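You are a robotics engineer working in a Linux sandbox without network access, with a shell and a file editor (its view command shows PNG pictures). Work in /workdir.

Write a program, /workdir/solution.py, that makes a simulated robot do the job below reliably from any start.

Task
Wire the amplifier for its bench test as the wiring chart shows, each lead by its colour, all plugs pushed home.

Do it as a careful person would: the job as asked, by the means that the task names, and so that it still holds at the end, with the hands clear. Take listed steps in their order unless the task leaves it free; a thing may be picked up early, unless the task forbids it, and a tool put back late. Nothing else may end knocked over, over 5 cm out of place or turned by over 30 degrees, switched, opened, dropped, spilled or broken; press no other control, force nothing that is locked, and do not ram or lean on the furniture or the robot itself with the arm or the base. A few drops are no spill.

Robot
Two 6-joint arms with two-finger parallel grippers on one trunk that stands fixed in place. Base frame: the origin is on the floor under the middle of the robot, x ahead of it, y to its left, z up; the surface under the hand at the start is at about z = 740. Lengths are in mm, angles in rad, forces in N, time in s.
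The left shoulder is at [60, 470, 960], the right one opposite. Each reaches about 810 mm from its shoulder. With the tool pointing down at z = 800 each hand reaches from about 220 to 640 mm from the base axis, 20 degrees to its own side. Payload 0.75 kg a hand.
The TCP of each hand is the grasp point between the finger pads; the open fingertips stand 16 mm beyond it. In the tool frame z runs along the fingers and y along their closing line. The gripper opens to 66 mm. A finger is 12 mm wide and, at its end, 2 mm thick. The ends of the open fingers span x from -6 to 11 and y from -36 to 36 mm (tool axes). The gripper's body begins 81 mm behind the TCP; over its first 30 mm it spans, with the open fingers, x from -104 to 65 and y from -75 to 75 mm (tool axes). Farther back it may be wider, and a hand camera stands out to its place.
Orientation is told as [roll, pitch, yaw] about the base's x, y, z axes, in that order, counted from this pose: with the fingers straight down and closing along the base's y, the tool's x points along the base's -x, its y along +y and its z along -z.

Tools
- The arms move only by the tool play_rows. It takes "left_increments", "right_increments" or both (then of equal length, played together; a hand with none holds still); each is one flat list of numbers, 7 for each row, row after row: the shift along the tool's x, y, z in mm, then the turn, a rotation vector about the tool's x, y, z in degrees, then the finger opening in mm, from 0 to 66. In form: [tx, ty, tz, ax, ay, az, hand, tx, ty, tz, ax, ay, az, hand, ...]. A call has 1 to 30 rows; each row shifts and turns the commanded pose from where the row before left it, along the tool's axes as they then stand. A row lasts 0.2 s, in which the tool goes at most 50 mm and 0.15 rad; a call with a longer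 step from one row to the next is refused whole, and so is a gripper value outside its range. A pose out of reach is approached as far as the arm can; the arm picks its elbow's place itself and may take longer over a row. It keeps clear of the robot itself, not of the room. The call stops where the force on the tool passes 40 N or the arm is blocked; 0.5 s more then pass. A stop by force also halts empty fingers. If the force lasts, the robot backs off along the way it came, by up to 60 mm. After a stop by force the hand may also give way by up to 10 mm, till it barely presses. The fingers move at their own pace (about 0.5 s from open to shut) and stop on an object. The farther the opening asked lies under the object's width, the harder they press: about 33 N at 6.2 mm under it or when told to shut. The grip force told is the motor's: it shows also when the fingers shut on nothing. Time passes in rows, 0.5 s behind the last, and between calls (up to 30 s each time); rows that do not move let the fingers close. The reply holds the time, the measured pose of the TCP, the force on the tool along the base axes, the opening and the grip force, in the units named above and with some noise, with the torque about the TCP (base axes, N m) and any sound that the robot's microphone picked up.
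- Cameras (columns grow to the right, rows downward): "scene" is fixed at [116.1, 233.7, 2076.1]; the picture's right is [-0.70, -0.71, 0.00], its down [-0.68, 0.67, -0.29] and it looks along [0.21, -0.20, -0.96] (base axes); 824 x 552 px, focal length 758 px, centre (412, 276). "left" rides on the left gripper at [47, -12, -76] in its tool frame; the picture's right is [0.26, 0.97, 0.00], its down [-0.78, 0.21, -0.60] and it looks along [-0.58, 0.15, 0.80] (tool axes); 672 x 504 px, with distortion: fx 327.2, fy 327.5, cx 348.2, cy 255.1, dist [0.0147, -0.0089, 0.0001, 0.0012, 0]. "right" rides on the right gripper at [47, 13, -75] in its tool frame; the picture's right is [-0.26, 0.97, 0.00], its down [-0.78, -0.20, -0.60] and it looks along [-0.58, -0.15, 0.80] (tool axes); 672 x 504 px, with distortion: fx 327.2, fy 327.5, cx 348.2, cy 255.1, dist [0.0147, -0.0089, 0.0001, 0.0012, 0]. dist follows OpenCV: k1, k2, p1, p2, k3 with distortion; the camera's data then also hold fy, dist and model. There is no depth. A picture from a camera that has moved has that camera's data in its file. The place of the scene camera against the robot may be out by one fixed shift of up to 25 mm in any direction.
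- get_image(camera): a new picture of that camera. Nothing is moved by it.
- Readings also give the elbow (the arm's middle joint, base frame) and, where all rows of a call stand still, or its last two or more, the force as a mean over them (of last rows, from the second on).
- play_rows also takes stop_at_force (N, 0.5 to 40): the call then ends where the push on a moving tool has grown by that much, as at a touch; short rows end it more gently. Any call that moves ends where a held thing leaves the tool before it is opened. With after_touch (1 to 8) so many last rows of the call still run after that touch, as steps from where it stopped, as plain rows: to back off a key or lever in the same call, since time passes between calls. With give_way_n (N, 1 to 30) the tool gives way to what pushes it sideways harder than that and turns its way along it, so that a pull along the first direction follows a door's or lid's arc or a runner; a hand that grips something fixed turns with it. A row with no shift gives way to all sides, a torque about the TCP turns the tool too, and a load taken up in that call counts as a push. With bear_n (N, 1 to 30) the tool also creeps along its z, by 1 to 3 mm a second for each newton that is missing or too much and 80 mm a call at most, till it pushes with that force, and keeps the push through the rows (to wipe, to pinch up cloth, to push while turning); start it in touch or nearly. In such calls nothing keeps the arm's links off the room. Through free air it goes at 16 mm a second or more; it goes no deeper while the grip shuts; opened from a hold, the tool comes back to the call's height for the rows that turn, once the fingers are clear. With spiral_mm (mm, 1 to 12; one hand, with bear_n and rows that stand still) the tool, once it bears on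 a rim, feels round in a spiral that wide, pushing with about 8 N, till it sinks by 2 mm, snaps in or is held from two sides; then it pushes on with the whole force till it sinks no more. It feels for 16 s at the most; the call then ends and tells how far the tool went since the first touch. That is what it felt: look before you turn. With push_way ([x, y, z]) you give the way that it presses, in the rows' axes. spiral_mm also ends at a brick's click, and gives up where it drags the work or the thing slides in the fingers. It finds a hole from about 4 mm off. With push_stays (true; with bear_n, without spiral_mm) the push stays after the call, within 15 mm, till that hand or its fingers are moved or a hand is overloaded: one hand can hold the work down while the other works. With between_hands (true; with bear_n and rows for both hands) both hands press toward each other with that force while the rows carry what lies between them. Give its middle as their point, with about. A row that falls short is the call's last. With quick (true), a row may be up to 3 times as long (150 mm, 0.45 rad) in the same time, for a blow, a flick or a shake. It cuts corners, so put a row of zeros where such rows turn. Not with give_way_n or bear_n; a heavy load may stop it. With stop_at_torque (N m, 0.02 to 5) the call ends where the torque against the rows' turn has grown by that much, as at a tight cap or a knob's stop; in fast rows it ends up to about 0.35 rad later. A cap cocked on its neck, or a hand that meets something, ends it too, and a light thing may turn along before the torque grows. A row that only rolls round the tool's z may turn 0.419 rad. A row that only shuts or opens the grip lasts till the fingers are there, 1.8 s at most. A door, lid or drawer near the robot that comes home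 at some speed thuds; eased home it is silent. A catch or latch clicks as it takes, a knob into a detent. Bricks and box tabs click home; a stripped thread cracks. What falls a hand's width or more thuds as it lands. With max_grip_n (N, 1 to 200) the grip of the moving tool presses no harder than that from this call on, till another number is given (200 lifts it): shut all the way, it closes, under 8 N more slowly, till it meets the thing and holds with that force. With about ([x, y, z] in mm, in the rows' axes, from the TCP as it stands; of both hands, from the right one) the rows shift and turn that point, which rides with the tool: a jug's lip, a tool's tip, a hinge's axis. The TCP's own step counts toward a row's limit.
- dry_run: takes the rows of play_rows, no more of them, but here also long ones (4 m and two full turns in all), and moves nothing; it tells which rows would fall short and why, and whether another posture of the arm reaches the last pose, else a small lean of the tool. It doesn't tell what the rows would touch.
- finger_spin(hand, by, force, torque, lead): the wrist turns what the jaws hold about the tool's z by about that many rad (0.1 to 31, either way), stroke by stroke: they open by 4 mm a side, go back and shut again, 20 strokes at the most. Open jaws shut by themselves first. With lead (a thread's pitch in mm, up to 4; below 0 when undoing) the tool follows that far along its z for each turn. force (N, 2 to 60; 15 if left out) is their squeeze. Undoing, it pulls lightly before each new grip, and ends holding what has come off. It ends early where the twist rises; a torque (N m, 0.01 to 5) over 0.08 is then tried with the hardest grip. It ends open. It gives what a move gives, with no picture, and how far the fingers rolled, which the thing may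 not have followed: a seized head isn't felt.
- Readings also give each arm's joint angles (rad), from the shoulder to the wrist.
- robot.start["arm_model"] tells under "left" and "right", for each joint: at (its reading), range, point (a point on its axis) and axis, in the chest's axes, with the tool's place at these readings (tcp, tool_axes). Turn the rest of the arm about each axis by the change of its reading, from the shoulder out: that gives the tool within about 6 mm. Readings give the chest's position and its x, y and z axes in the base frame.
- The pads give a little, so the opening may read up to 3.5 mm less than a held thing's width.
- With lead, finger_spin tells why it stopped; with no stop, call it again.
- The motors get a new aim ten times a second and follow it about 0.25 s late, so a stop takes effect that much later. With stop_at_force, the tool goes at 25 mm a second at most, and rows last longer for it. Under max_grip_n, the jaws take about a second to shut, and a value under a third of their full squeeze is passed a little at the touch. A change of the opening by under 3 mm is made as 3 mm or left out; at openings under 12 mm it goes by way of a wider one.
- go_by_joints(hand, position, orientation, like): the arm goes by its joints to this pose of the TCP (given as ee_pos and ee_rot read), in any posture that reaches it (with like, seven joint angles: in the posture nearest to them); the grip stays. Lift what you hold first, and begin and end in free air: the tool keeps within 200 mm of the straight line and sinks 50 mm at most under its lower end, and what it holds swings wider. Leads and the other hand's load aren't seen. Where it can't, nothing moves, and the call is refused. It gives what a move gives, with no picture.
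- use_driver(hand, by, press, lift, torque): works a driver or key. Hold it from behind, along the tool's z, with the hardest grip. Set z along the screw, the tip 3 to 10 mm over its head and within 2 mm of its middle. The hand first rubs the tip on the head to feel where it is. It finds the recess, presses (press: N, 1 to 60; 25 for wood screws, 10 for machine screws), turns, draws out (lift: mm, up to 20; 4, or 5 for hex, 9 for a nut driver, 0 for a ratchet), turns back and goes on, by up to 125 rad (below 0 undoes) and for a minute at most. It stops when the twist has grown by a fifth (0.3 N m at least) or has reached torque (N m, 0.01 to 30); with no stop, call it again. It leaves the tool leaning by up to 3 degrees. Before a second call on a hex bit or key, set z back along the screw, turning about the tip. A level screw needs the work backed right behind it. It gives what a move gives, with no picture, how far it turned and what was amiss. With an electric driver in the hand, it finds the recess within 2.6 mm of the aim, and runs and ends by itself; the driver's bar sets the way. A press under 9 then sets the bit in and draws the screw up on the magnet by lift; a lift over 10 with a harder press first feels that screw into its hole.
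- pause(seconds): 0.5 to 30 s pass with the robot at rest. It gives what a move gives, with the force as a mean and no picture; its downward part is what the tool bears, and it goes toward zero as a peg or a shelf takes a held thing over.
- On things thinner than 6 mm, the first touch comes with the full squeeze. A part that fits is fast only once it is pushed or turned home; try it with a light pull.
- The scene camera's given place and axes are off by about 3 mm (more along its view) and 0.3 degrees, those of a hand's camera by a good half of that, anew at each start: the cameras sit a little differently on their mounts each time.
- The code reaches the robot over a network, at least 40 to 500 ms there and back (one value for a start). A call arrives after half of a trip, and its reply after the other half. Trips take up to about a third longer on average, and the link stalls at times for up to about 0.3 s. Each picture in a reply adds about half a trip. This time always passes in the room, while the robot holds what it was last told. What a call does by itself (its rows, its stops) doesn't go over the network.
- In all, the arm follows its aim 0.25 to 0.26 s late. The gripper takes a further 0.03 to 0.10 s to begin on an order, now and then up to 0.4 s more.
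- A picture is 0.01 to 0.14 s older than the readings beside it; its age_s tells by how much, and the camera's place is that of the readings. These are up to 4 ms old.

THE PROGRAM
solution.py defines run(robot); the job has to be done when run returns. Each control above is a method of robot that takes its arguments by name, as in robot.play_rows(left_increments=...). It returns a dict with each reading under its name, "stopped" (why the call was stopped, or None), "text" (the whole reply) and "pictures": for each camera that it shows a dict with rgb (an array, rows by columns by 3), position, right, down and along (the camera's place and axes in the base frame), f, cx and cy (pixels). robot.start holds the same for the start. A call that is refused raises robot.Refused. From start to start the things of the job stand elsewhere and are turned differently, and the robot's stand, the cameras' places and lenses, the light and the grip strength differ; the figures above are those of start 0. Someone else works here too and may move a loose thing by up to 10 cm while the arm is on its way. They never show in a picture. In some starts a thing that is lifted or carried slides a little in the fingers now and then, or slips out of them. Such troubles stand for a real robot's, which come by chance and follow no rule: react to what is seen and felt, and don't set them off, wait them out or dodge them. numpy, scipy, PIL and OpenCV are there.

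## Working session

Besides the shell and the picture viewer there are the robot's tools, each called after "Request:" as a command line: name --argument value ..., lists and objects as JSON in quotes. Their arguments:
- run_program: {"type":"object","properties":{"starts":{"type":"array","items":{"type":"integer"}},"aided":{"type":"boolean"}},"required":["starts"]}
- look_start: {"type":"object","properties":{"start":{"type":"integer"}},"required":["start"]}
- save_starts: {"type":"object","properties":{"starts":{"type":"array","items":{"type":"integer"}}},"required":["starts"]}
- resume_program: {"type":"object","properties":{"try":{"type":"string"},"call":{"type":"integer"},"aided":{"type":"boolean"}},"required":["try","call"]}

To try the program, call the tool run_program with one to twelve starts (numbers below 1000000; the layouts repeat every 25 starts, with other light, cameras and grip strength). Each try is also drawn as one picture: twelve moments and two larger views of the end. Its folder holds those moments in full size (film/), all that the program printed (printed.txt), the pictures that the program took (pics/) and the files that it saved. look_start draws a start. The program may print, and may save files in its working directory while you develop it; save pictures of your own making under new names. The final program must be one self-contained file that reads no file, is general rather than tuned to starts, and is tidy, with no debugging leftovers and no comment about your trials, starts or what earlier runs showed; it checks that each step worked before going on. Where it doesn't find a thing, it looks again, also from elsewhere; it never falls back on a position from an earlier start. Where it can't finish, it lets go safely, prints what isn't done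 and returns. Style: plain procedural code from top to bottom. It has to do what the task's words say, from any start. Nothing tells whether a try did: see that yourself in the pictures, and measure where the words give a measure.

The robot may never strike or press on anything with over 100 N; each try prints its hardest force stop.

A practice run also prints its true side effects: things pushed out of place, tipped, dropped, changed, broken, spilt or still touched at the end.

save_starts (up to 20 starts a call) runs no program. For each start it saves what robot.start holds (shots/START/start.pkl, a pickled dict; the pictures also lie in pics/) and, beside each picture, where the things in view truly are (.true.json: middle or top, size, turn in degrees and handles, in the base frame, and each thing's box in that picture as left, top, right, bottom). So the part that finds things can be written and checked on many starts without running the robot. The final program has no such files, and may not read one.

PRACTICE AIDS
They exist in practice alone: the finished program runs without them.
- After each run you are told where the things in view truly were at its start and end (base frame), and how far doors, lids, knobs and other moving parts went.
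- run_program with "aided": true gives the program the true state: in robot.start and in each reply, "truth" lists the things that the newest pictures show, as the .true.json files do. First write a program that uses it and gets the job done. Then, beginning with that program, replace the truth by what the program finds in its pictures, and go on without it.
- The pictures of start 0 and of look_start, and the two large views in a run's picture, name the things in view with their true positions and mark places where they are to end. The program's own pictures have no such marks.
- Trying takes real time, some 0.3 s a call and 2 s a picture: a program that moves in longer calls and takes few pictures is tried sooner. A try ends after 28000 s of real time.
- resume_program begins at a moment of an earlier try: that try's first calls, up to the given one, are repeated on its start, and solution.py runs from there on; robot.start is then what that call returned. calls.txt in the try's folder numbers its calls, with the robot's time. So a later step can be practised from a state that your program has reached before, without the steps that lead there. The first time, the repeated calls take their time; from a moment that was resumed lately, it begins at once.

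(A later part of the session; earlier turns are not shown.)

```bash
cd /workdir && cat src/c_plug.py src/d_move.py
```

```text
# ---------------------------------------------------------------- plugs

def plug_parts(colour):
    """Body, boot, first stretch of cord and pin, each as the points of a convex part."""
    half, squareness, pin, radius, _ = PLUGS[colour]
    angles = np.linspace(0, 2 * np.pi, 32, endpoint=False)
    circle = np.c_[np.cos(angles), np.sin(angles)]
    square = circle / (abs(circle) ** squareness).sum(1, keepdims=True) ** (1 / squareness)

    def part(section, *rings):
        return np.vstack([np.c_[np.full(len(section), x), r * section] for x, r in rings])

    return [part(square, (0, half - 0.5), (-0.5, half), (0.5 - BODY, half), (-BODY, half - 0.5)),
            part(circle, (-BODY, 4.15), (-BODY - BOOT, 2.72)),
            part(circle, (-BODY - BOOT, 2.3), (-BODY - BOOT - 8, 2.6)),
            part(circle, (0, radius), (pin - radius, radius), (pin, 0.4 * radius))]


def plug_shape(T, colour):
    return [place(T, part) for part in plug_parts(colour)]


def middle(T):
    return place(T, [-BODY / 2, 0, 0])


def tint(view, colour):
    """How strongly each pixel shows the colour, and whether it does."""
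    if colour not in view:
        r, g, b = np.moveaxis(view["balanced"], -1, 0)
        top, bottom = view["balanced"].max(2), view["balanced"].min(2)
        if colour == "black":
            size = int(30 * view["arm"]["lens"][0] / (view["camera"][2, 3] - TABLE))
            ground = cv2.morphologyEx(cv2.blur(view["grey"], (3, 3)), cv2.MORPH_CLOSE, np.ones((size, size)))
            dark = view["grey"] < np.clip(0.64 * ground, 0.42 * view["light"], 0.75 * view["light"])
            view[colour] = -view["grey"], dark & (top - bottom < 12 + 0.2 * top)
        else:
            strength = {"red": r - np.maximum(g, b), "green": g - np.maximum(r, b),
                        "blue": b - np.maximum(r, g), "yellow": np.minimum(r, g) - b}[colour]
            view[colour] = np.maximum(strength, 0), strength > 8 + 0.18 * top
    return view[colour]


def outline(view, T, colour):
    """Points of the plug on its outline in the picture, and the outline's normals."""
    parts = plug_parts(colour)
    pixels = [project(view, place(T, part)).astype(np.float32) for part in parts]
    hulls = [cv2.convexHull(p, returnPoints=False)[:, 0] for p in pixels]
    points, normals = [], []
    for i in (0, 1):
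        loop = np.r_[hulls[i], hulls[i][0]]
        sides = np.diff(pixels[i][loop], axis=0)
        lengths = np.linalg.norm(sides, axis=1) + 1e-6
        run = np.r_[0, np.cumsum(lengths)]
        stations = np.arange(0, run[-1], max(1.5, run[-1] / 160))
        spots = np.transpose([np.interp(stations, run, c) for c in np.c_[parts[i][loop], pixels[i][loop]].T])
        others = [pixels[j][hulls[j]] for j in range(4) if j != i]
        free = [all(cv2.pointPolygonTest(o, tuple(s[3:]), True) < -1 for o in others) for s in spots]
        points.append(spots[free, :3])
        normals.append((sides[:, ::-1] * [1, -1] / lengths[:, None])[np.searchsorted(run, stations, "right") - 1][free])
    return np.vstack(points), np.vstack(normals)


def find_edges(image, pixels, normals, reach):
    """Where along each normal the image falls most steeply, and by how much."""
    steps = np.arange(-reach - 2.5, reach + 2.6, 0.25)
    profiles = sample(image, pixels[:, None] + normals[:, None] * steps[:, None], np.nan)
    kernel = -np.arange(-10, 11) * np.exp(-(np.arange(-10, 11) / 3.6) ** 2 / 2)
    falls = cv2.filter2D(np.nan_to_num(profiles), -1, kernel[None] / kernel[:10].sum())[:, 10:-10]
    steps = steps[10:-10]
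    best = np.argmax(falls * (1 - 0.3 * (steps / reach) ** 2), 1).clip(2, len(steps) - 3)
    around = [falls[np.arange(len(best)), best + k] for k in (-2, 0, 2)]
    found = (around[1] >= np.maximum(around[0], around[2])) & np.isfinite(profiles).all(1)
    return steps[best] + 0.5 * peak(*around), np.maximum(around[1], 0) * found


def fit_plug(view, colour, expected, doubt, reach):
    """Fit a plug's pose to its outline, starting within reach (mm) of where it is expected.

    The doubts are in mm and degrees, along and about the plug's axes, at its middle.
    Gives the pose, and the share of the outline that agrees with it.
    """
    strength, coloured = tint(view, colour)
    doubt = np.r_[doubt[:3], np.radians(doubt[3:])]
    scale = view["arm"]["lens"][0] / np.linalg.norm(middle(expected) - view["camera"][:3, 3])

    def posed(x):
        return expected @ shift(-BODY / 2, 0, 0) @ twist(x * doubt) @ shift(BODY / 2, 0, 0)

    x = np.zeros(6)
    for span in np.maximum(reach * scale * np.array([1, 0.7, 0.45, 0.25, 0.1, 0, 0]), 2.0):
        points, normals = outline(view, posed(x), colour)
        pixels = project(view, place(posed(x), points))
        offsets, falls = find_edges(strength, pixels, normals, span)
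        edges = pixels + normals * offsets[:, None]
        clear = sample(view["blind"], edges + normals, 1.0) < 0.5
        usable = clear & (sample(coloured, edges - 2 * normals) > 0.3) & (falls > 0)
        if usable.sum() < 15:
            return expected, 0.0
        weights = np.clip(falls / np.percentile(falls[usable], 60), 0, 1) ** 2 * usable
        for _ in range(3):
            off, *nudged = [((project(view, place(posed(x + d), points)) - edges) * normals).sum(1)
                            for d in np.vstack([np.zeros(6), np.eye(6) / 100])]
            slopes = (np.array(nudged) - off).T * 100
            trust = weights / (1 + (off / (span / 3)) ** 2) / (span / 3) ** 2
            x -= np.linalg.solve(slopes.T * trust @ slopes + np.eye(6), slopes.T * trust @ off + x)
    return posed(x), ((abs(off) < 1) & (weights > 0.2)).sum() / max(clear.sum(), 0.6 * len(clear))


def table_level(job):
    return job["rig"][2] - SOCKET_HEIGHT


def top_view(job, view, level):
    """The pixels at which a picture shows each square mm of the table, and which of these it does show."""
    x, y = np.mgrid[MAP_CORNER[0]:MAP_CORNER[0] + MAP_SIZE[0], MAP_CORNER[1]:MAP_CORNER[1] + MAP_SIZE[1]]
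    ground = np.stack([x, y, np.full(x.shape, level)], -1)
    pixels = project(view, ground)
    distance = np.linalg.norm(ground - view["camera"][:3, 3], axis=-1)
    hidden = view["blind"].copy()
    for socket, colour in job["plugged"].items():
        hidden |= grow(silhouette(view, plug_shape(socket_frame(job, socket), colour)), 4)
    seen = (sample(hidden, pixels, 1.0) < 0.5) & (place(inverse(rig_frame(job["rig"])), ground)[..., 0] < -3)
    return pixels, seen & (distance < min(480, 2.4 * (view["camera"][2, 3] - level)))


def socket_frame(job, socket):
    return rig_frame(job["rig"]) @ shift(0, SOCKETS[socket][0], 0)


def guess_plug(view, colour, cover, spot):
    """The pose near a spot whose shadow from the camera best fits a square piece of the colour map."""
    eye, size, best = view["camera"][:3, 3], 44, (0.0, None)
    for yaw in np.radians(np.arange(0, 360, 15)):
        T = shift(*spot) @ turn(2, yaw) @ shift(BODY / 2, 0, 0)
        shadows = []
        for part in plug_shape(T, colour)[:3]:
            flat = eye + (part - eye) * ((spot[2] - eye[2]) / (part[:, 2:] - eye[2]))
            corners = cv2.convexHull((((flat - spot)[:, 1::-1] + size) * 8).astype(np.int32))
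            shadows.append(cv2.fillConvexPoly(np.zeros((2 * size + 1,) * 2, np.uint8), corners, 1, 8, 3) > 0)
        body, whole = shadows[0], np.any(shadows, 0)
        tail, rim = whole & ~body, grow(body | shadows[1], 3) & ~grow(shadows[2], 3) & ~whole
        pattern = 0.75 * body / body.sum() + 0.25 * tail / max(tail.sum(), 1) - rim / rim.sum()
        scores = cv2.matchTemplate(cover, pattern.astype(np.float32), cv2.TM_CCORR)
        where = np.array(np.unravel_index(scores.argmax(), scores.shape)) - len(scores) // 2
        if scores.max() > best[0]:
            best = scores.max(), shift(*where, 0) @ T
    return best


def find_plugs(job, view, colour):
    """The loose plugs of a colour that a picture shows, the clearest first."""
    level = table_level(job) + PLUGS[colour][0]
    pixels, seen = top_view(job, view, level)
    cover = np.where(seen, sample(tint(view, colour)[1], pixels), 0.4).astype(np.float32)
    thickness = cv2.distanceTransform((cover > 0.5).astype(np.uint8), cv2.DIST_L2, 5)
    thickness[grow(thickness > 16, 16)] = 0
    cover, found = np.pad(cover, 60, constant_values=0.4), []
    for _ in range(14):
        row, column = np.unravel_index(thickness.argmax(), thickness.shape)
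        if thickness[row, column] < 4.5:
            break
        cv2.circle(thickness, (int(column), int(row)), 13, 0, -1)
        spot = np.array([MAP_CORNER[0] + row, MAP_CORNER[1] + column, level])
        score, T = guess_plug(view, colour, cover[row:row + 121, column:column + 121], spot)
        if score < 0.5:
            continue
        T, agreement = fit_plug(view, colour, T, (5, 5, 2.5, 4, 2, 12), 3.0)
        job.setdefault("dbg", []).append((colour, T, score, agreement))  # DEV
        if agreement > 0.6 and abs(middle(T)[2] - level) < 12:
            found.append((agreement + score, T))
            for part in plug_shape(T, colour)[:2]:
                corners = (part[:, 1::-1] - MAP_CORNER[::-1]).astype(np.int32)
                cv2.fillConvexPoly(thickness, cv2.convexHull(corners), 0)
    plugs = []
    for _, T in sorted(found, key=lambda entry: -entry[0]):
        if all(np.linalg.norm(middle(T) - middle(other)) > 11 for other in plugs):
            plugs.append(T)
    return plugs


# ---------------------------------------------------------------- moving

def take_reply(job, arm, reply):
    """Note a reply's readings and sounds. A stop leaves the arm aiming at where it is."""
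    for side, each in job["arms"].items():
        each["q"], each["gap"] = posture(each, read_tool(reply, side)), reply[side + "_finger_gap"]
    job["sounds"] += re.findall("snap|pop", str(reply.get("heard")))
    job["calls"] = job.get("calls", 0) + 1; job["reply"] = reply  # DEV
    say(f"     c{job['calls']} {arm['side'][0]} t={reply['clock']:.0f}", true_tool(arm)[:3, 3], "q", np.round(arm["q"] * 100).astype(int), "lag", np.round((posture(arm, arm["aim"]) - arm["q"]) * 1e3).astype(int), "F", reply[arm["side"] + "_contact_force"], "gap", arm["gap"], reply.get("heard") or "", reply["stopped"] or "")  # DEV
    if reply["stopped"]:
        arm.update(aim=read_tool(reply, arm["side"]), load=np.zeros(6), adrift=True)
        raise Setback(reply["stopped"])


def play(job, arm, aims):
    """Lead the commanded pose through these poses."""
    rows = []
    for aim in aims:
        start, move = arm["aim"], untwist(inverse(arm["aim"]) @ aim)
        count = int(max(np.linalg.norm(move[:3]) / 48, np.linalg.norm(move[3:]) / 0.145)) + 1
        for k in range(1, count + 1):
            step = untwist(inverse(arm["aim"]) @ start @ twist(move * k / count))
            rows.append([*step[:3], *np.degrees(step[3:]), arm["opening"]])
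            arm["aim"] = arm["aim"] @ twist(step)
    for first in range(0, len(rows), 30):
        increments = {arm["side"] + "_increments": np.ravel(rows[first:first + 30]).tolist()}
        take_reply(job, arm, job["robot"].play_rows(**increments))


def drive(job, arm, postures, push=None):
    """Take the arm through these readings, and push with a force if one is given.

    Each joint's aim leads by what friction and weight hold it back, which is learnt on the way.
    """
    lag = posture(arm, arm["aim"]) - arm["q"] - arm["load"]
    arm["load"] = np.zeros(6) if push is None else levers(arm, arm["q"]) @ push / STIFFNESS
    arm["parked"] = False
    way, last, aims = np.zeros(6), arm["q"], []
    for q in postures:
        way, last = np.where(abs(q - last) > 3e-4, np.sign(q - last), way), q
        lead = np.select([way > 0, way < 0], [arm["lag_up"], arm["lag_down"]], lag)
        aims.append(forward(arm, q + lead + arm["load"]))
    play(job, arm, aims + aims[-1:])
    if push is None:
        lag = posture(arm, arm["aim"]) - arm["q"]
        arm["lag_up"] += (way > 0) * LAG_GAINS * (lag - arm["lag_up"])
        arm["lag_down"] += (way < 0) * LAG_GAINS * (lag - arm["lag_down"])


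def set_fingers(job, arm, opening):
    arm["opening"] = float(opening)
    play(job, arm, [arm["aim"]] * 4)


def pin_down_aim(job, arm):
    """Command the present pose outright, so that the commanded pose is known again."""
    if arm["adrift"]:
        arm["aim"] = forward(arm, arm["q"] + (arm["lag_up"] + arm["lag_down"]) / 2)
        angles = Rotation.from_matrix((arm["aim"] @ lean(0))[:3, :3]).as_euler("xyz")
        take_reply(job, arm, job["robot"].go_by_joints(
            hand=arm["side"], position=arm["aim"][:3, 3].tolist(), orientation=angles.tolist()))
        arm["adrift"] = False


def straight(arm, start, goal, step):
    """The readings along the straight way between two tool poses."""
    move = untwist(inverse(start) @ goal)
    count = int(max(np.linalg.norm(move[:3]), 300 * np.linalg.norm(move[3:])) / step) + 1
    return np.array([readings_for(arm, start @ twist(move * k / count)) for k in range(1, count + 1)])


def swing(arm, start, goal, step):
    """The readings between two tool poses as all joints turn evenly."""
    ends = readings_for(arm, start), readings_for(arm, goal)
    count = int((abs(ends[1] - ends[0]) * [650, 650, 450, 300, 300, 300]).max() / step) + 1
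    return np.linspace(*ends, count + 1)[1:]


def glide(job, arm, goal, step=15.0):
    drive(job, arm, straight(arm, true_tool(arm), goal, step))


def hand_points(opening):
    """Points along the edges of the hand's parts, in the tool's frame."""
    blocks = [np.array(list(itertools.product(*zip(*block)))) for block in HAND_BLOCKS]
    parts = np.array(finger_parts(opening) + blocks)
    ends = np.array([(a, a | bit) for a in range(8) for bit in (1, 2, 4) if not a & bit])
    return np.linspace(parts[:, ends[:, 0]], parts[:, ends[:, 1]], 7).reshape(-1, 3)


def clearance(job, points):
    """How far the nearest of these points is from the boxes, the chart and the plugs in the sockets."""
    blocks = [((0, y - half, -60), (200, y + half, top)) for y, half, top, _ in BOXES]
    blocks += [((-11, -400, -60), (200, 380, 8 - SOCKET_HEIGHT)), ((120, -400, -60), (300, 380, 280))]
    blocks += [((-50, SOCKETS[name][0] - 8, -8), (0, SOCKETS[name][0] + 8, 8)) for name in job["plugged"]]
    local = place(inverse(rig_frame(job["rig"])), points)
    return min(np.maximum(np.subtract(low, local), local - high).max(1).min() for low, high in blocks)


def is_free(job, arm, path):
    """Whether the hand and its load stay well clear along a path, the more so away from its ends."""
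    if (path < JOINT_LOW - 0.1).any() or (path > JOINT_HIGH + 0.1).any():
        return False
    if abs(np.diff(path, axis=0, prepend=[arm["q"]])).max() > 0.3:
        return False
    points = hand_points(arm["gap"])
    if arm["held"]:
        points = np.vstack([points, *plug_shape(arm["held"]["pose"], arm["held"]["colour"])])
    tools = true_tool(arm, np.vstack([arm["q"], path]))
    room = np.array([min(clearance(job, p), p[:, 2].min() - table_level(job) - 15)
                     for p in (place(T, points) for T in tools)])
    wanted = [room[end] - 2 + 0.15 * np.linalg.norm(tools[:, :3, 3] - tools[end, :3, 3], axis=1) for end in (0, -1)]
    return (room > np.minimum(np.minimum(*wanted), 25)).all()


def travel(job, arm, goal):
    """Bring the tool to a pose through free air, with the other arm out of the way."""
    for other in job["arms"].values():
        if other is not arm:
            park(job, other)
    follow_free_way(job, arm, goal)


def follow_free_way(job, arm, goal):
    pin_down_aim(job, arm)
    start = true_tool(arm)
    rise = [shift(-25, 0, np.clip(TABLE + 130 - T[2, 3], 0, 60)) @ T for T in (start, goal)]
    between = (start[1, 3] + goal[1, 3]) / 2
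    hub = shift(330, between, TABLE + 170) @ turn(2, -0.7 * arm["outward"]) @ lean(20)
    for vias in ([], rise[1:], rise[:1], rise, [hub], [rise[0], hub, rise[1]]):
        stations = [start, *vias, goal]
        for way in (straight, swing):
            path = np.vstack([way(arm, *leg, 28.0) for leg in zip(stations, stations[1:])])
            if is_free(job, arm, path):
                say("   way", len(vias), way.__name__, len(path))  # DEV
                return drive(job, arm, path)
    raise Setback("there is no free way")


def park(job, arm):
    if not arm["parked"]:
        x, y, z = PARKED
        follow_free_way(job, arm, viewpoint(x, y * arm["outward"], z, -20 * arm["outward"], 10))
        arm["parked"] = True


def viewpoint(x, y, z, yaw, tilt):
    return shift(x, y, z) @ turn(2, np.radians(yaw)) @ lean(tilt)
```

```bash
cd /workdir && cat src/e_plan.py
```

```text
# ---------------------------------------------------------------- choosing grips

def grip_pose(plug, colour, grip):
    """The tool's pose for a grip on a lying plug, with the fingertips just off the table."""
    T = shift(*place(plug, [-grip["along"], 0, 0])) @ turn(2, heading(plug) + grip["flip"] * np.pi)
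    T = T @ lean(grip["tilt"], grip["roll"]) @ shift(-(FINGER[0][1] + FINGER[0][2]) / 2, 0, -FINGER[0][0])
    lowest = place(T, np.vstack(finger_parts(grip["opening"])))[:, 2].min()
    floor = middle(plug)[2] - PLUGS[colour][0] + grip["height"]
    return T @ shift(0, 0, (floor - lowest) / T[2, 2])


def new_grip(colour, tilt, roll=0, flip=0):
    slack = 11 if roll == 0 else 7
    return {"tilt": tilt, "roll": roll, "flip": flip, "along": BODY / 2, "height": 1.0,
            "opening": 2 * PLUGS[colour][0] + slack}


def strain(job, arm, T, opening):
    """How awkward it is to come to a tool pose along the fingers; endless where that can't be done."""
    q = np.array([readings_for(arm, T), readings_for(arm, T @ shift(0, 0, -HOVER))])
    margins = np.minimum(q - JOINT_LOW, JOINT_HIGH - q).min(0)
    if margins.min() < 0:
        return np.inf
    room = clearance(job, place(T, hand_points(opening)))
    return np.inf if room < 2 else np.exp(-margins / 0.2).sum() + 3 * np.exp(-room / 4)


def best_roll(job, arm, held, socket):
    """The roll about the pin, in degrees, at which a held plug goes in most easily, and its strain."""
    home = socket_frame(job, socket)
    costs = [(strain(job, arm, home @ turn(0, np.radians(roll)) @ inverse(held), 24) + (roll / 50) ** 2, roll)
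             for roll in range(-40, 41, 10)]
    return min(costs)


def push_costs(job, colour, socket):
    """For each arm and tilt of the grip, how awkward it is to plug this socket."""
    costs = {}
    for arm, tilt in itertools.product(job["arms"].values(), (15, 20, 25, 30, 35)):
        held = inverse(grip_pose(np.eye(4), colour, new_grip(colour, tilt)))
        costs[arm["side"], tilt] = best_roll(job, arm, held, socket)[0] + ((tilt - 22) / 30) ** 2
    return {key: cost for key, cost in costs.items() if cost < np.inf}


def plan_direct(job, plug, colour, pushes, rolls=(0, -10, 10)):
    """The best grip that takes a plug from where it lies into its socket: cost, arm and grip."""
    best = np.inf, None, None
    for ((side, tilt), cost), roll in itertools.product(pushes.items(), rolls):
        arm, grip = job["arms"][side], new_grip(colour, tilt, roll)
        cost += (roll / 15) ** 2
        if cost < best[0]:
            cost += strain(job, arm, grip_pose(plug, colour, grip), grip["opening"])
        if cost < best[0]:
            best = cost, arm, grip
    return best


def plan_relay(job, plug, colour, pushes):
    """The best way to lay a plug down elsewhere for a direct grip: arm, grip and the plug's new pose."""
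    picks = []
    for arm, flip, tilt, roll in itertools.product(job["arms"].values(), (0, 1), range(-10, 41, 10),
                                                   (0, -12, 12, -22, 22, -32, 32)):
        grip = new_grip(colour, tilt, roll, flip)
        cost = strain(job, arm, grip_pose(plug, colour, grip), grip["opening"])
        if cost < np.inf:
            picks.append((cost + (roll / 25) ** 2 + (tilt / 60) ** 2 + 0.3 * flip, arm, grip))
    picks = sorted(picks, key=lambda pick: pick[0])[:12]
    spots = []
    for x, y, angle in itertools.product(range(270, 451, 30), range(-390, 241, 30), range(-120, 121, 30)):
        T = shift(x, y, middle(plug)[2]) @ turn(2, heading(plug) + np.radians(angle)) @ shift(BODY / 2, 0, 0)
        distance = np.linalg.norm(middle(T) - middle(plug))
        if distance < 300 and is_in_reach_of_cord(job, T, colour):
            spots.append((distance / 200 + (angle / 90) ** 2 + clutter(job, T, plug), T))
    best = np.inf, None, None, None
    for cost, T in sorted(spots, key=lambda spot: spot[0]):
        if not picks or cost + picks[0][0] + min(pushes.values(), default=0) > best[0]:
            break
        cost += plan_direct(job, T, colour, pushes, rolls=(0,))[0]
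        for pick_cost, arm, grip in picks:
            if cost + pick_cost < best[0]:
                total = cost + pick_cost + strain(job, arm, grip_pose(T, colour, grip), grip["opening"])
                if total < best[0]:
                    best = total, arm, grip, T
    return best


def is_in_reach_of_cord(job, T, colour):
    return all(np.linalg.norm(middle(T) - socket_frame(job, socket)[:3, 3]) < CORD_REACH
               for socket in WIRING[colour] if socket in job["plugged"])


def clutter(job, T, plug):
    """How crowded a spot on the table is, for laying down a plug that now lies elsewhere."""
    points = place(T, [(x, 0, 0) for x in range(-48, 33, 8)])
    cells = np.clip(points[:, :2] - MAP_CORNER, 0, np.subtract(MAP_SIZE, 1)).astype(int)
    room = job["room"][cells[:, 0], cells[:, 1]]
    near_rig = np.exp(place(inverse(rig_frame(job["rig"])), middle(T))[0] / 15 + 6)
    return 3 * np.exp(-room[2:7].min() / 8) + np.exp(-room.min() / 5) + near_rig
```

```bash
cd /workdir && cat src/f_steps.py; cat build.sh
```

```text
# ---------------------------------------------------------------- looking round

def survey(job):
    """Find the rig, and calibrate both arms on its lettering."""
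    for side, spots in PANEL_VIEWS.items():
        arm = job["arms"][side]
        arm["opening"] = OPEN
        for spot in spots:
            job["tag"] = "survey"  # DEV
            travel(job, arm, viewpoint(*spot))
            view, count = look(job, arm), len(job["sightings"][side])
            note_fingertips(view)
            if not (count and register(job, view, (12, 8, 4) if count < 3 else (6, 4))):
                register(job, view, (12, 8, 4), from_title=True)
    if min(len(seen) for seen in job["sightings"].values()) < 3:
        raise Setback("the boxes weren't found")


def scan(job, side, spot, colours):
    """Look at a part of the table: note what is clear, and give the loose plugs of these colours."""
    arm = job["arms"][side]
    arm["opening"] = OPEN
    job["tag"] = "scan"  # DEV
    travel(job, arm, viewpoint(*spot))
    view = look(job, arm)
    note_fingertips(view)
    register(job, view, (4,))
    pixels, seen = top_view(job, view, table_level(job) + 3)
    things = np.any([tint(view, colour)[1] for colour in WIRING], 0)
    job["clear"][seen] = sample(things, pixels)[seen] < 0.5
    job["room"] = cv2.distanceTransform(job["clear"].astype(np.uint8), cv2.DIST_L2, 5)
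    found = {colour: find_plugs(job, view, colour) for colour in colours}
    for colour, plugs in found.items():
        if plugs:
            job["last seen"][colour] = [middle(T) for T in plugs]
        say("   found", colour, [np.r_[middle(T), np.degrees(heading(T))] for T in plugs])  # DEV
    return found


def locate(job, colour):
    """The loose plugs of a colour, sought first where they were last seen."""
    def distance(view):
        centre = place(viewpoint(*view[1]), [-40, 0, 240])
        return min((np.linalg.norm(centre - spot) for spot in job["last seen"].get(colour, [])), default=0)

    for side, spot in sorted(TABLE_VIEWS[:4], key=distance) + sorted(TABLE_VIEWS[4:], key=distance):
        plugs = scan(job, side, spot, [colour])[colour]
        if plugs:
            return plugs
    raise Setback(f"no loose {colour} plug is in sight")


# ---------------------------------------------------------------- taking and laying down

def seat(held):
    """A plug's pose in the tool's frame once the pads have centred and straightened it."""
    x, _, z = middle(held)
    return shift(x, 0, z) @ turn(1, np.arctan2(-held[2, 0], held[0, 0])) @ shift(BODY / 2, 0, 0)


def come_down(job, arm, goal, distances):
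    for distance in distances:
        glide(job, arm, goal @ shift(0, 0, -distance))
    say("   off", untwist(inverse(goal @ shift(0, 0, -distance)) @ true_tool(arm)) * [1, 1, 1, 57, 57, 57])  # DEV


def close_on(job, arm, plug, colour):
    set_fingers(job, arm, 0)
    if abs(arm["gap"] - (2 * PLUGS[colour][0] - 0.9)) > 2.2:
        raise Setback(f"the fingers didn't close on the {colour} plug alone")
    pose = seat(inverse(true_tool(arm)) @ plug)
    arm["held"] = {"colour": colour, "pose": pose, "seated": pose, "taken at": true_tool(arm)}


def pick(job, arm, plug, colour, grip):
    """Come down on a plug, looking twice on the way, grip it and lift it."""
    job["tag"] = "hover " + colour  # DEV
    arm["opening"] = grip["opening"]
    travel(job, arm, grip_pose(plug, colour, grip) @ shift(0, 0, -HOVER))
    there = [T for T in find_plugs(job, look(job, arm), colour)
             if np.linalg.norm(middle(T) - middle(plug)) < 18 and T[:3, 0] @ plug[:3, 0] > 0.93]
    if not there:
        raise Setback(f"the {colour} plug isn't where it was")
    LOG[-1]["fit"] = (colour, there[0]); say("   hover", untwist(inverse(plug) @ there[0]) * [1, 1, 1, 57, 57, 57])  # DEV
    come_down(job, arm, grip_pose(there[0], colour, grip), (35, 24, 18))
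    job["tag"] = "near " + colour  # DEV
    plug, agreement = fit_plug(look(job, arm), colour, there[0], (3, 3, 1.5, 3, 1.5, 5), 3.0)
    LOG[-1]["fit"] = (colour, plug); say("   near", untwist(inverse(there[0]) @ plug) * [1, 1, 1, 57, 57, 57], "agree %.2f" % agreement, middle(plug), np.degrees(plug[2, :2]))  # DEV
    if agreement < 0.45:
        raise Setback(f"the {colour} plug isn't where it was")
    goal = grip_pose(plug, colour, grip)
    come_down(job, arm, goal, (11, 6, 3, 1, 0))
    close_on(job, arm, plug, colour)
    glide(job, arm, goal @ shift(0, 0, -HOVER))


def let_go(job, arm):
    """Open the fingers a little and draw them back."""
    set_fingers(job, arm, min(max(arm["gap"] + 10, 22), OPEN))
    arm["held"] = None
    glide(job, arm, true_tool(arm) @ shift(0, 0, -HOVER))


def lay_down(job, arm, goal):
    travel(job, arm, goal @ shift(0, 0, -HOVER))
    come_down(job, arm, goal, (25, 12, 5, 1))
    let_go(job, arm)


# ---------------------------------------------------------------- plugging in

def measure_held(job, arm):
    """Measure the plug in the fingers; gives the picture, with that plug masked out."""
    held, view = arm["held"], look(job, arm)
    colour, tool = held["colour"], true_tool(arm)
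    pose, agreement = fit_plug(view, colour, tool @ held["seated"], (3, 0.7, 2, 4, 3, 1.5), 3.0)
    LOG[-1]["fit"] = (colour, pose); say("   held", untwist(inverse(tool @ held["seated"]) @ pose) * [1, 1, 1, 57, 57, 57], "agree %.2f" % agreement)  # DEV
    if agreement < 0.3:
        raise Setback(f"the {colour} plug isn't seen in the fingers")
    held["pose"] = inverse(tool) @ pose
    view["blind"] |= grow(silhouette(view, plug_shape(pose, colour)), 3)
    return view


def pin_offset(arm, target):
    """Where the tip of the held pin is in the socket's frame."""
    tip = [PLUGS[arm["held"]["colour"]][2], 0, 0]
    return place(inverse(target) @ true_tool(arm) @ arm["held"]["pose"], tip)


def pin_at(arm, target, depth):
    """The tool's pose with the pin's tip at that depth in the socket."""
    return target @ shift(depth - PLUGS[arm["held"]["colour"]][2], 0, 0) @ inverse(arm["held"]["pose"])


def step_in(job, arm, target, depth, force=None):
    """One small step along the socket's axis; errors of direction are taken out by halves."""
    pin = arm["held"]["pose"] @ shift(PLUGS[arm["held"]["colour"]][2], 0, 0)
    askew = untwist(inverse(target) @ true_tool(arm) @ pin)[3:]
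    q = readings_for(arm, target @ twist([depth, 0, 0, *askew / 2]) @ inverse(pin))
    if force and -2e-3 < q[1] - arm["q"][1] < 4e-4:
        q[1] = arm["q"][1] + 4e-4
    drive(job, arm, [q], None if force is None else force * target[:3, 0])
    say("        pin", pin_offset(arm, target), np.degrees(askew), force)  # DEV


def aim_at_socket(job, arm, socket, roll):
    """Bring the pin before its socket, and give the socket's frame as this hand sees it."""
    rolled = turn(0, np.radians(roll))
    job["tag"] = "far " + socket  # DEV
    travel(job, arm, pin_at(arm, socket_frame(job, socket) @ rolled, -45))
    register(job, measure_held(job, arm), (4,))
    for depth in (-32, -22, -17):
        step_in(job, arm, socket_frame(job, socket) @ rolled, depth)
    job["tag"] = "close " + socket  # DEV
    view = measure_held(job, arm)
    y = SOCKETS[socket][0]
    likeness, found = match_patch(job, view, rig_frame(job["rig"]), (y, 7, 16, 16), 5, share=0.35)
    say("   socket", likeness, found if found is None else found - [0, y, 7])  # DEV
    LOG[-1]["socket"] = socket, found  # DEV
    offset = found - [0, y, 7] if likeness > 0.6 else np.zeros(3)
    return socket_frame(job, socket) @ shift(*offset) @ rolled


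def push_home(job, arm, target):
    """Push ever harder till the plug snaps; gives whether it did."""
    force, heard = 0.0, len(job["sounds"])
    while force < 30 and "snap" not in job["sounds"][heard:]:
        depth = pin_offset(arm, target)[0]
        if depth < 3 and force > 11:
            break
        step_in(job, arm, target, depth + 1.2, force)
        if pin_offset(arm, target)[0] < depth + 0.6:
            force += 2.5
    for easing in (force / 2, 0.0):
        step_in(job, arm, target, pin_offset(arm, target)[0] + 0.3, easing)
    return job["sounds"][heard:][-1:] == ["snap"]


def plug_in(job, arm, socket):
    colour = arm["held"]["colour"]
    job["tag"] = "held " + colour  # DEV
    measure_held(job, arm)
    cost, roll = best_roll(job, arm, arm["held"]["pose"], socket)
    say("   roll", roll, cost)  # DEV
    if cost == np.inf:
        raise Setback(f"the {colour} plug lies badly in the fingers")
    for miss in ((0, 0), (0, 1.3), (0, -1.3), (1.3, 0), (-1.3, 0)):
        target = shift(0, *miss) @ aim_at_socket(job, arm, socket, roll)
        for depth in (-13, -10, -7.5, -5.5, -4, -3, -2):
            step_in(job, arm, target, depth)
        if push_home(job, arm, target):
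            job["plugged"][socket] = colour
            job["tag"] = "home " + socket; look(job, arm)  # DEV
            return let_go(job, arm)
        job["tag"] = "failed " + socket; look(job, arm)  # DEV
        glide(job, arm, pin_at(arm, target, -25), 4.0)
    raise Setback(f"the {colour} plug doesn't go into {socket}")


def wire(job, colour, socket):
    """Put a loose plug of this colour into the socket, or lay it where it can be taken for that."""
    to_rig = inverse(rig_frame(job["rig"]))
    plug = max(locate(job, colour), key=lambda T: place(to_rig, middle(T))[0])
    pushes = push_costs(job, colour, socket)
    cost, arm, grip = plan_direct(job, plug, colour, pushes)
    say("== direct", colour, socket, cost, arm and arm["side"], grip)  # DEV
    if cost > AWKWARD:
        relay_cost, relay_arm, relay_grip, spot = plan_relay(job, plug, colour, pushes)
        say("== relay", relay_cost, relay_arm and relay_arm["side"], relay_grip, spot is not None and np.r_[middle(spot), np.degrees(heading(spot))])  # DEV
        if relay_cost < cost + AWKWARD and relay_cost < np.inf:
            pick(job, relay_arm, plug, colour, relay_grip)
            lay_down(job, relay_arm, grip_pose(spot, colour, relay_grip))
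            job["last seen"][colour] = [middle(spot)]
            job["relaid"] = middle(spot)
            return
    if cost == np.inf:
        raise Setback(f"the {colour} plug can't be reached")
    pick(job, arm, plug, colour, grip)
    plug_in(job, arm, socket)


def recover(job):
    """After a setback: lay down what is held, and draw back an empty hand that is near something."""
    for arm in job["arms"].values():
        if arm["parked"]:
            continue
        try:
            if arm["held"] and arm["gap"] > 6:
                lay_down(job, arm, arm["held"]["taken at"])
            elif true_tool(arm)[2, 3] < TABLE + 70:
                let_go(job, arm)
        except Setback:
            pass
        arm["held"] = None


def run(robot):
    drawing, marks = draw_panel()
    job = {"robot": robot, "arms": {side: new_arm(robot.start, side) for side in ("left", "right")},
           "rig": RIG_GUESS.copy(), "drawing": drawing, "marks": marks, "sightings": {"left": [], "right": []},
           "plugged": {}, "last seen": {}, "clear": np.zeros(MAP_SIZE, bool), "sounds": []}
    try:  # DEV
        work(job)  # DEV
    finally:  # DEV
        pickle.dump(dict(log=[dict(e, rgb=None) for e in LOG], job={k: v for k, v in job.items() if k not in ("robot", "drawing", "reply", "dbg")}), open("log.pkl", "wb"))  # DEV
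def work(job):  # DEV
    survey(job)
    for side, spot in TABLE_VIEWS[3::-1]:
        scan(job, side, spot, WIRING)
    order = sorted(WIRING, key=lambda colour: -max([spot[0] for spot in job["last seen"].get(colour, [])], default=0))
    for colour in order:
        for socket in WIRING[colour]:
            for _ in range(4):
                if socket in job["plugged"]:
                    break
                try:
                    wire(job, colour, socket)
                except Setback as setback:
                    print(setback)
                    say("!! setback", setback)  # DEV
                    recover(job)
    for arm in job["arms"].values():
        park(job, arm)
    print("plugged", len(job["plugged"]), job["sounds"])
#!/bin/bash
# ./build.sh [final]
cd /workdir
python3 - "$1" <<'PY'
import sys,glob
s='\n\n'.join(open(f).read().rstrip('\n')+'\n' for f in sorted(glob.glob('src/*.py')))
if sys.argv[1]=='final': s=''.join(l for l in s.splitlines(True) if not l.rstrip().endswith('# DEV'))
compile(s,'solution.py','exec');open('solution.py','w').write(s);print(s.count('\n'),'lines')
PY
```

```bash
cd /workdir && cat dev/pins.py dev/ld.py dev/rv.py dev/t2.py dev/t6.py; ls runs; ls runs/012*
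```

```text
import re,sys,glob
for run in sys.argv[1:]:
  s='';snap=False
  for l in open(glob.glob(f'runs/{run}*')[0]+'/trace.txt'):
    if 'PIC' in l and ('close' in l or 'home' in l or 'failed' in l):
        if 'close' in l: s='\n'+l.strip()+': '
        else: print(s,l.split()[2].upper());s=''
    if l.startswith('     c'): snap='snap' in l
    m=re.match(r'\s+pin \[(.*?)\] \[(.*?)\] (\S+)',l)
    if m and s:
        p=[float(x) for x in m[1].split()];s+=f"{p[0]:.1f}({p[1]:.1f},{p[2]:.1f})"+('' if m[3]=='None' else f'F{float(m[3]):.0f}')+('*SNAP' if snap else '')+' '
import sys,json,glob
exec(''.join(open(f).read()+'\n\n' for f in sorted(glob.glob('src/*.py')))+open('dev/draw.py').read());TRACE=sys.stdout
def mkjob(n):
    st=pickle.load(open(f'shots/{n}/start.pkl','rb'));d,m=draw_panel()
    return dict(arms={s:new_arm(st,s) for s in('left','right')},rig=RIG_GUESS.copy(),drawing=d,marks=m,plugged={},sightings=dict(left=[],right=[]),room=np.full(MAP_SIZE,50.),sounds=[])
def truth(n):
    th={}
    for c in ['scene','left','right']:
        for t in json.load(open(f'shots/{n}/pics/000_{c}.true.json'))['things']: th[(t['name'],tuple(t['centre']))]=t
    return list(th.values())
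exec(open('dev/ld.py').read())
import copy
def load(run):
    d=glob.glob(f'runs/{run}*')[0];L=pickle.load(open(d+'/log.pkl','rb'));job=L['job'];job['drawing']=draw_panel()[0]
    files=[f for f in sorted(glob.glob(d+'/pics/*.png'),key=lambda f:int(os.path.basename(f).split('_')[0])) if not os.path.basename(f).startswith('000_')]
    if len(files)!=len(L['log']): print('files',len(files),len(L['log']))
    for e,f in zip(L['log'],files): e['file']=f
    return job,L['log']
def view_of(job,e):
    a=dict(job['arms'][e['side']]);a.update(q=e['q'],gap=e['gap'],errors=e['errors'],held=e['held']);job['rig']=e['rig']
    return new_view(a,np.ascontiguousarray(cv2.imread(e['file'])[...,::-1]))
if __name__=='__main__' and len(sys.argv)>2 and sys.argv[0].endswith('rv.py'):
    job,G=load(sys.argv[1]);sel=sys.argv[2];ims=[];w=int(sys.argv[3]) if len(sys.argv)>3 else 200
    idx=[int(i) for i in sel.split(',')] if sel[0].isdigit() else [i for i,e in enumerate(G) if (e['tag'] or '').startswith(tuple(sel.split(',')))]
    for i in idx[:24]:
        e=G[i];v=view_of(job,e);fit=e.get('fit') or (e['held'] and (e['held']['colour'],true_tool(v['arm'])@e['held']['pose']))
        if fit and w: im=zoom(v,fit[1],fit[0],w,400/w)
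        else:
            im=overlay(v,fit[1],fit[0]) if fit else v['rgb'];im=im[::-1,::-1]
            if w: im=cv2.resize(im,(400,400))
        ims.append(label(im,f"{i} {e['side'][0]} {e['tag']}"))
    sheet(ims,min(len(ims),4 if w else 3),1 if w or len(ims)<3 else .8)
import sys,json
exec(open('src/a_head.py').read()+open('src/b_see.py').read()+open('src/c_plug.py').read()+open('dev/draw.py').read());TRACE=sys.stdout
ims=[];t0=time.time()
for n in range(25):
    st=pickle.load(open(f'shots/{n}/start.pkl','rb'));job=dict(rig=np.array([570,-110,778,0.]),plugged={})
    for s in('left','right'):
        a=new_arm(st,s);v=new_view(a,st['pictures'][s]['rgb']);im=v['rgb'].copy();job['dbg']=[]
        F=[(c,T) for c in WIRING for T in find_plugs(job,v,c)]
        for c,T,sc,ag in job['dbg']:
            if ag<=.6: overlay(v,T,c,im,(0,255,255))
        for c,T in F: overlay(v,T,c,im)
        cv2.drawContours(im,cv2.findContours(v['blind'].astype(np.uint8),cv2.RETR_LIST,cv2.CHAIN_APPROX_NONE)[0],-1,(255,128,0),1)
        print(n,s,int(v['light']),' '.join(f'{c[:3]}:{sc:.2f}/{ag:.2f}/{middle(T)[2]-746.4:.0f}' for c,T,sc,ag in job['dbg']));ims.append(label(im[::-1,::-1],f'{n} {s}'))
print(time.time()-t0)
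for k in range(3): sheet(ims[k*16:k*16+16],4,.75,f'v/a{k}.png')
exec(open('dev/ld.py').read())
for n in (1,2,5,7,12,14,19,20,23):
    job=mkjob(n);T=truth(n);c=[t for t in T if t['name']=='wiring chart'][0]
    yaw=np.radians(c['yaw']+90);F=shift(*c['centre'])@turn(2,yaw);R1=np.array([555,-108.5])-[760,-176]
    p=place(F,[-205,67.5,0]);job['rig']=np.array([p[0],p[1],778,yaw*0]);print(n,job['rig'])
    for col in WIRING:
        P=sorted([t for t in T if t['name']==col+' plug'],key=lambda t:-t['centre'][0])
        for t,sock in zip(P,WIRING[col]):
            h=-np.pi/2 if col in('red','blue','yellow') else np.pi/2
            if len(P)==2:
                d=np.subtract(P[0]['centre'],P[1]['centre']);h+=np.arctan2(d[1],d[0])
            pl=shift(*t['centre'])@turn(2,h)@shift(BODY/2,0,0);t0=time.time()
            pu=push_costs(job,col,sock);cost,arm,g=plan_direct(job,pl,col,pu)
            s=f"  {col:6} {sock:11} {t['centre'][:2]} {np.degrees(h):.0f} push {[ (s,round(min([v for k,v in pu.items() if k[0]==s],default=99),1)) for s in ('left','right')]} direct {cost:.1f} {arm and arm['side']} {g and (g['tilt'],g['roll'])}"
            if cost>AWKWARD:
                rc,ra,rg,sp=plan_relay(job,pl,col,pu);s+=f" RELAY {rc:.1f} {ra and ra['side']} {rg and (rg['tilt'],rg['roll'],rg['flip'])} {sp is not None and np.r_[middle(sp)[:2],np.degrees(heading(sp))].round()}"
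            print(s.replace('np.float64',''),'%.1fs'%(time.time()-t0))
    if n==7:break
003_start7
004_start0
005_start1
005_start2
006_start1
007_start1
008_start1
009_start1
010_start1
011_start1
012_start1
calls.txt
film
film.png
log.pkl
pics
printed.txt
solution.py
trace.txt
```

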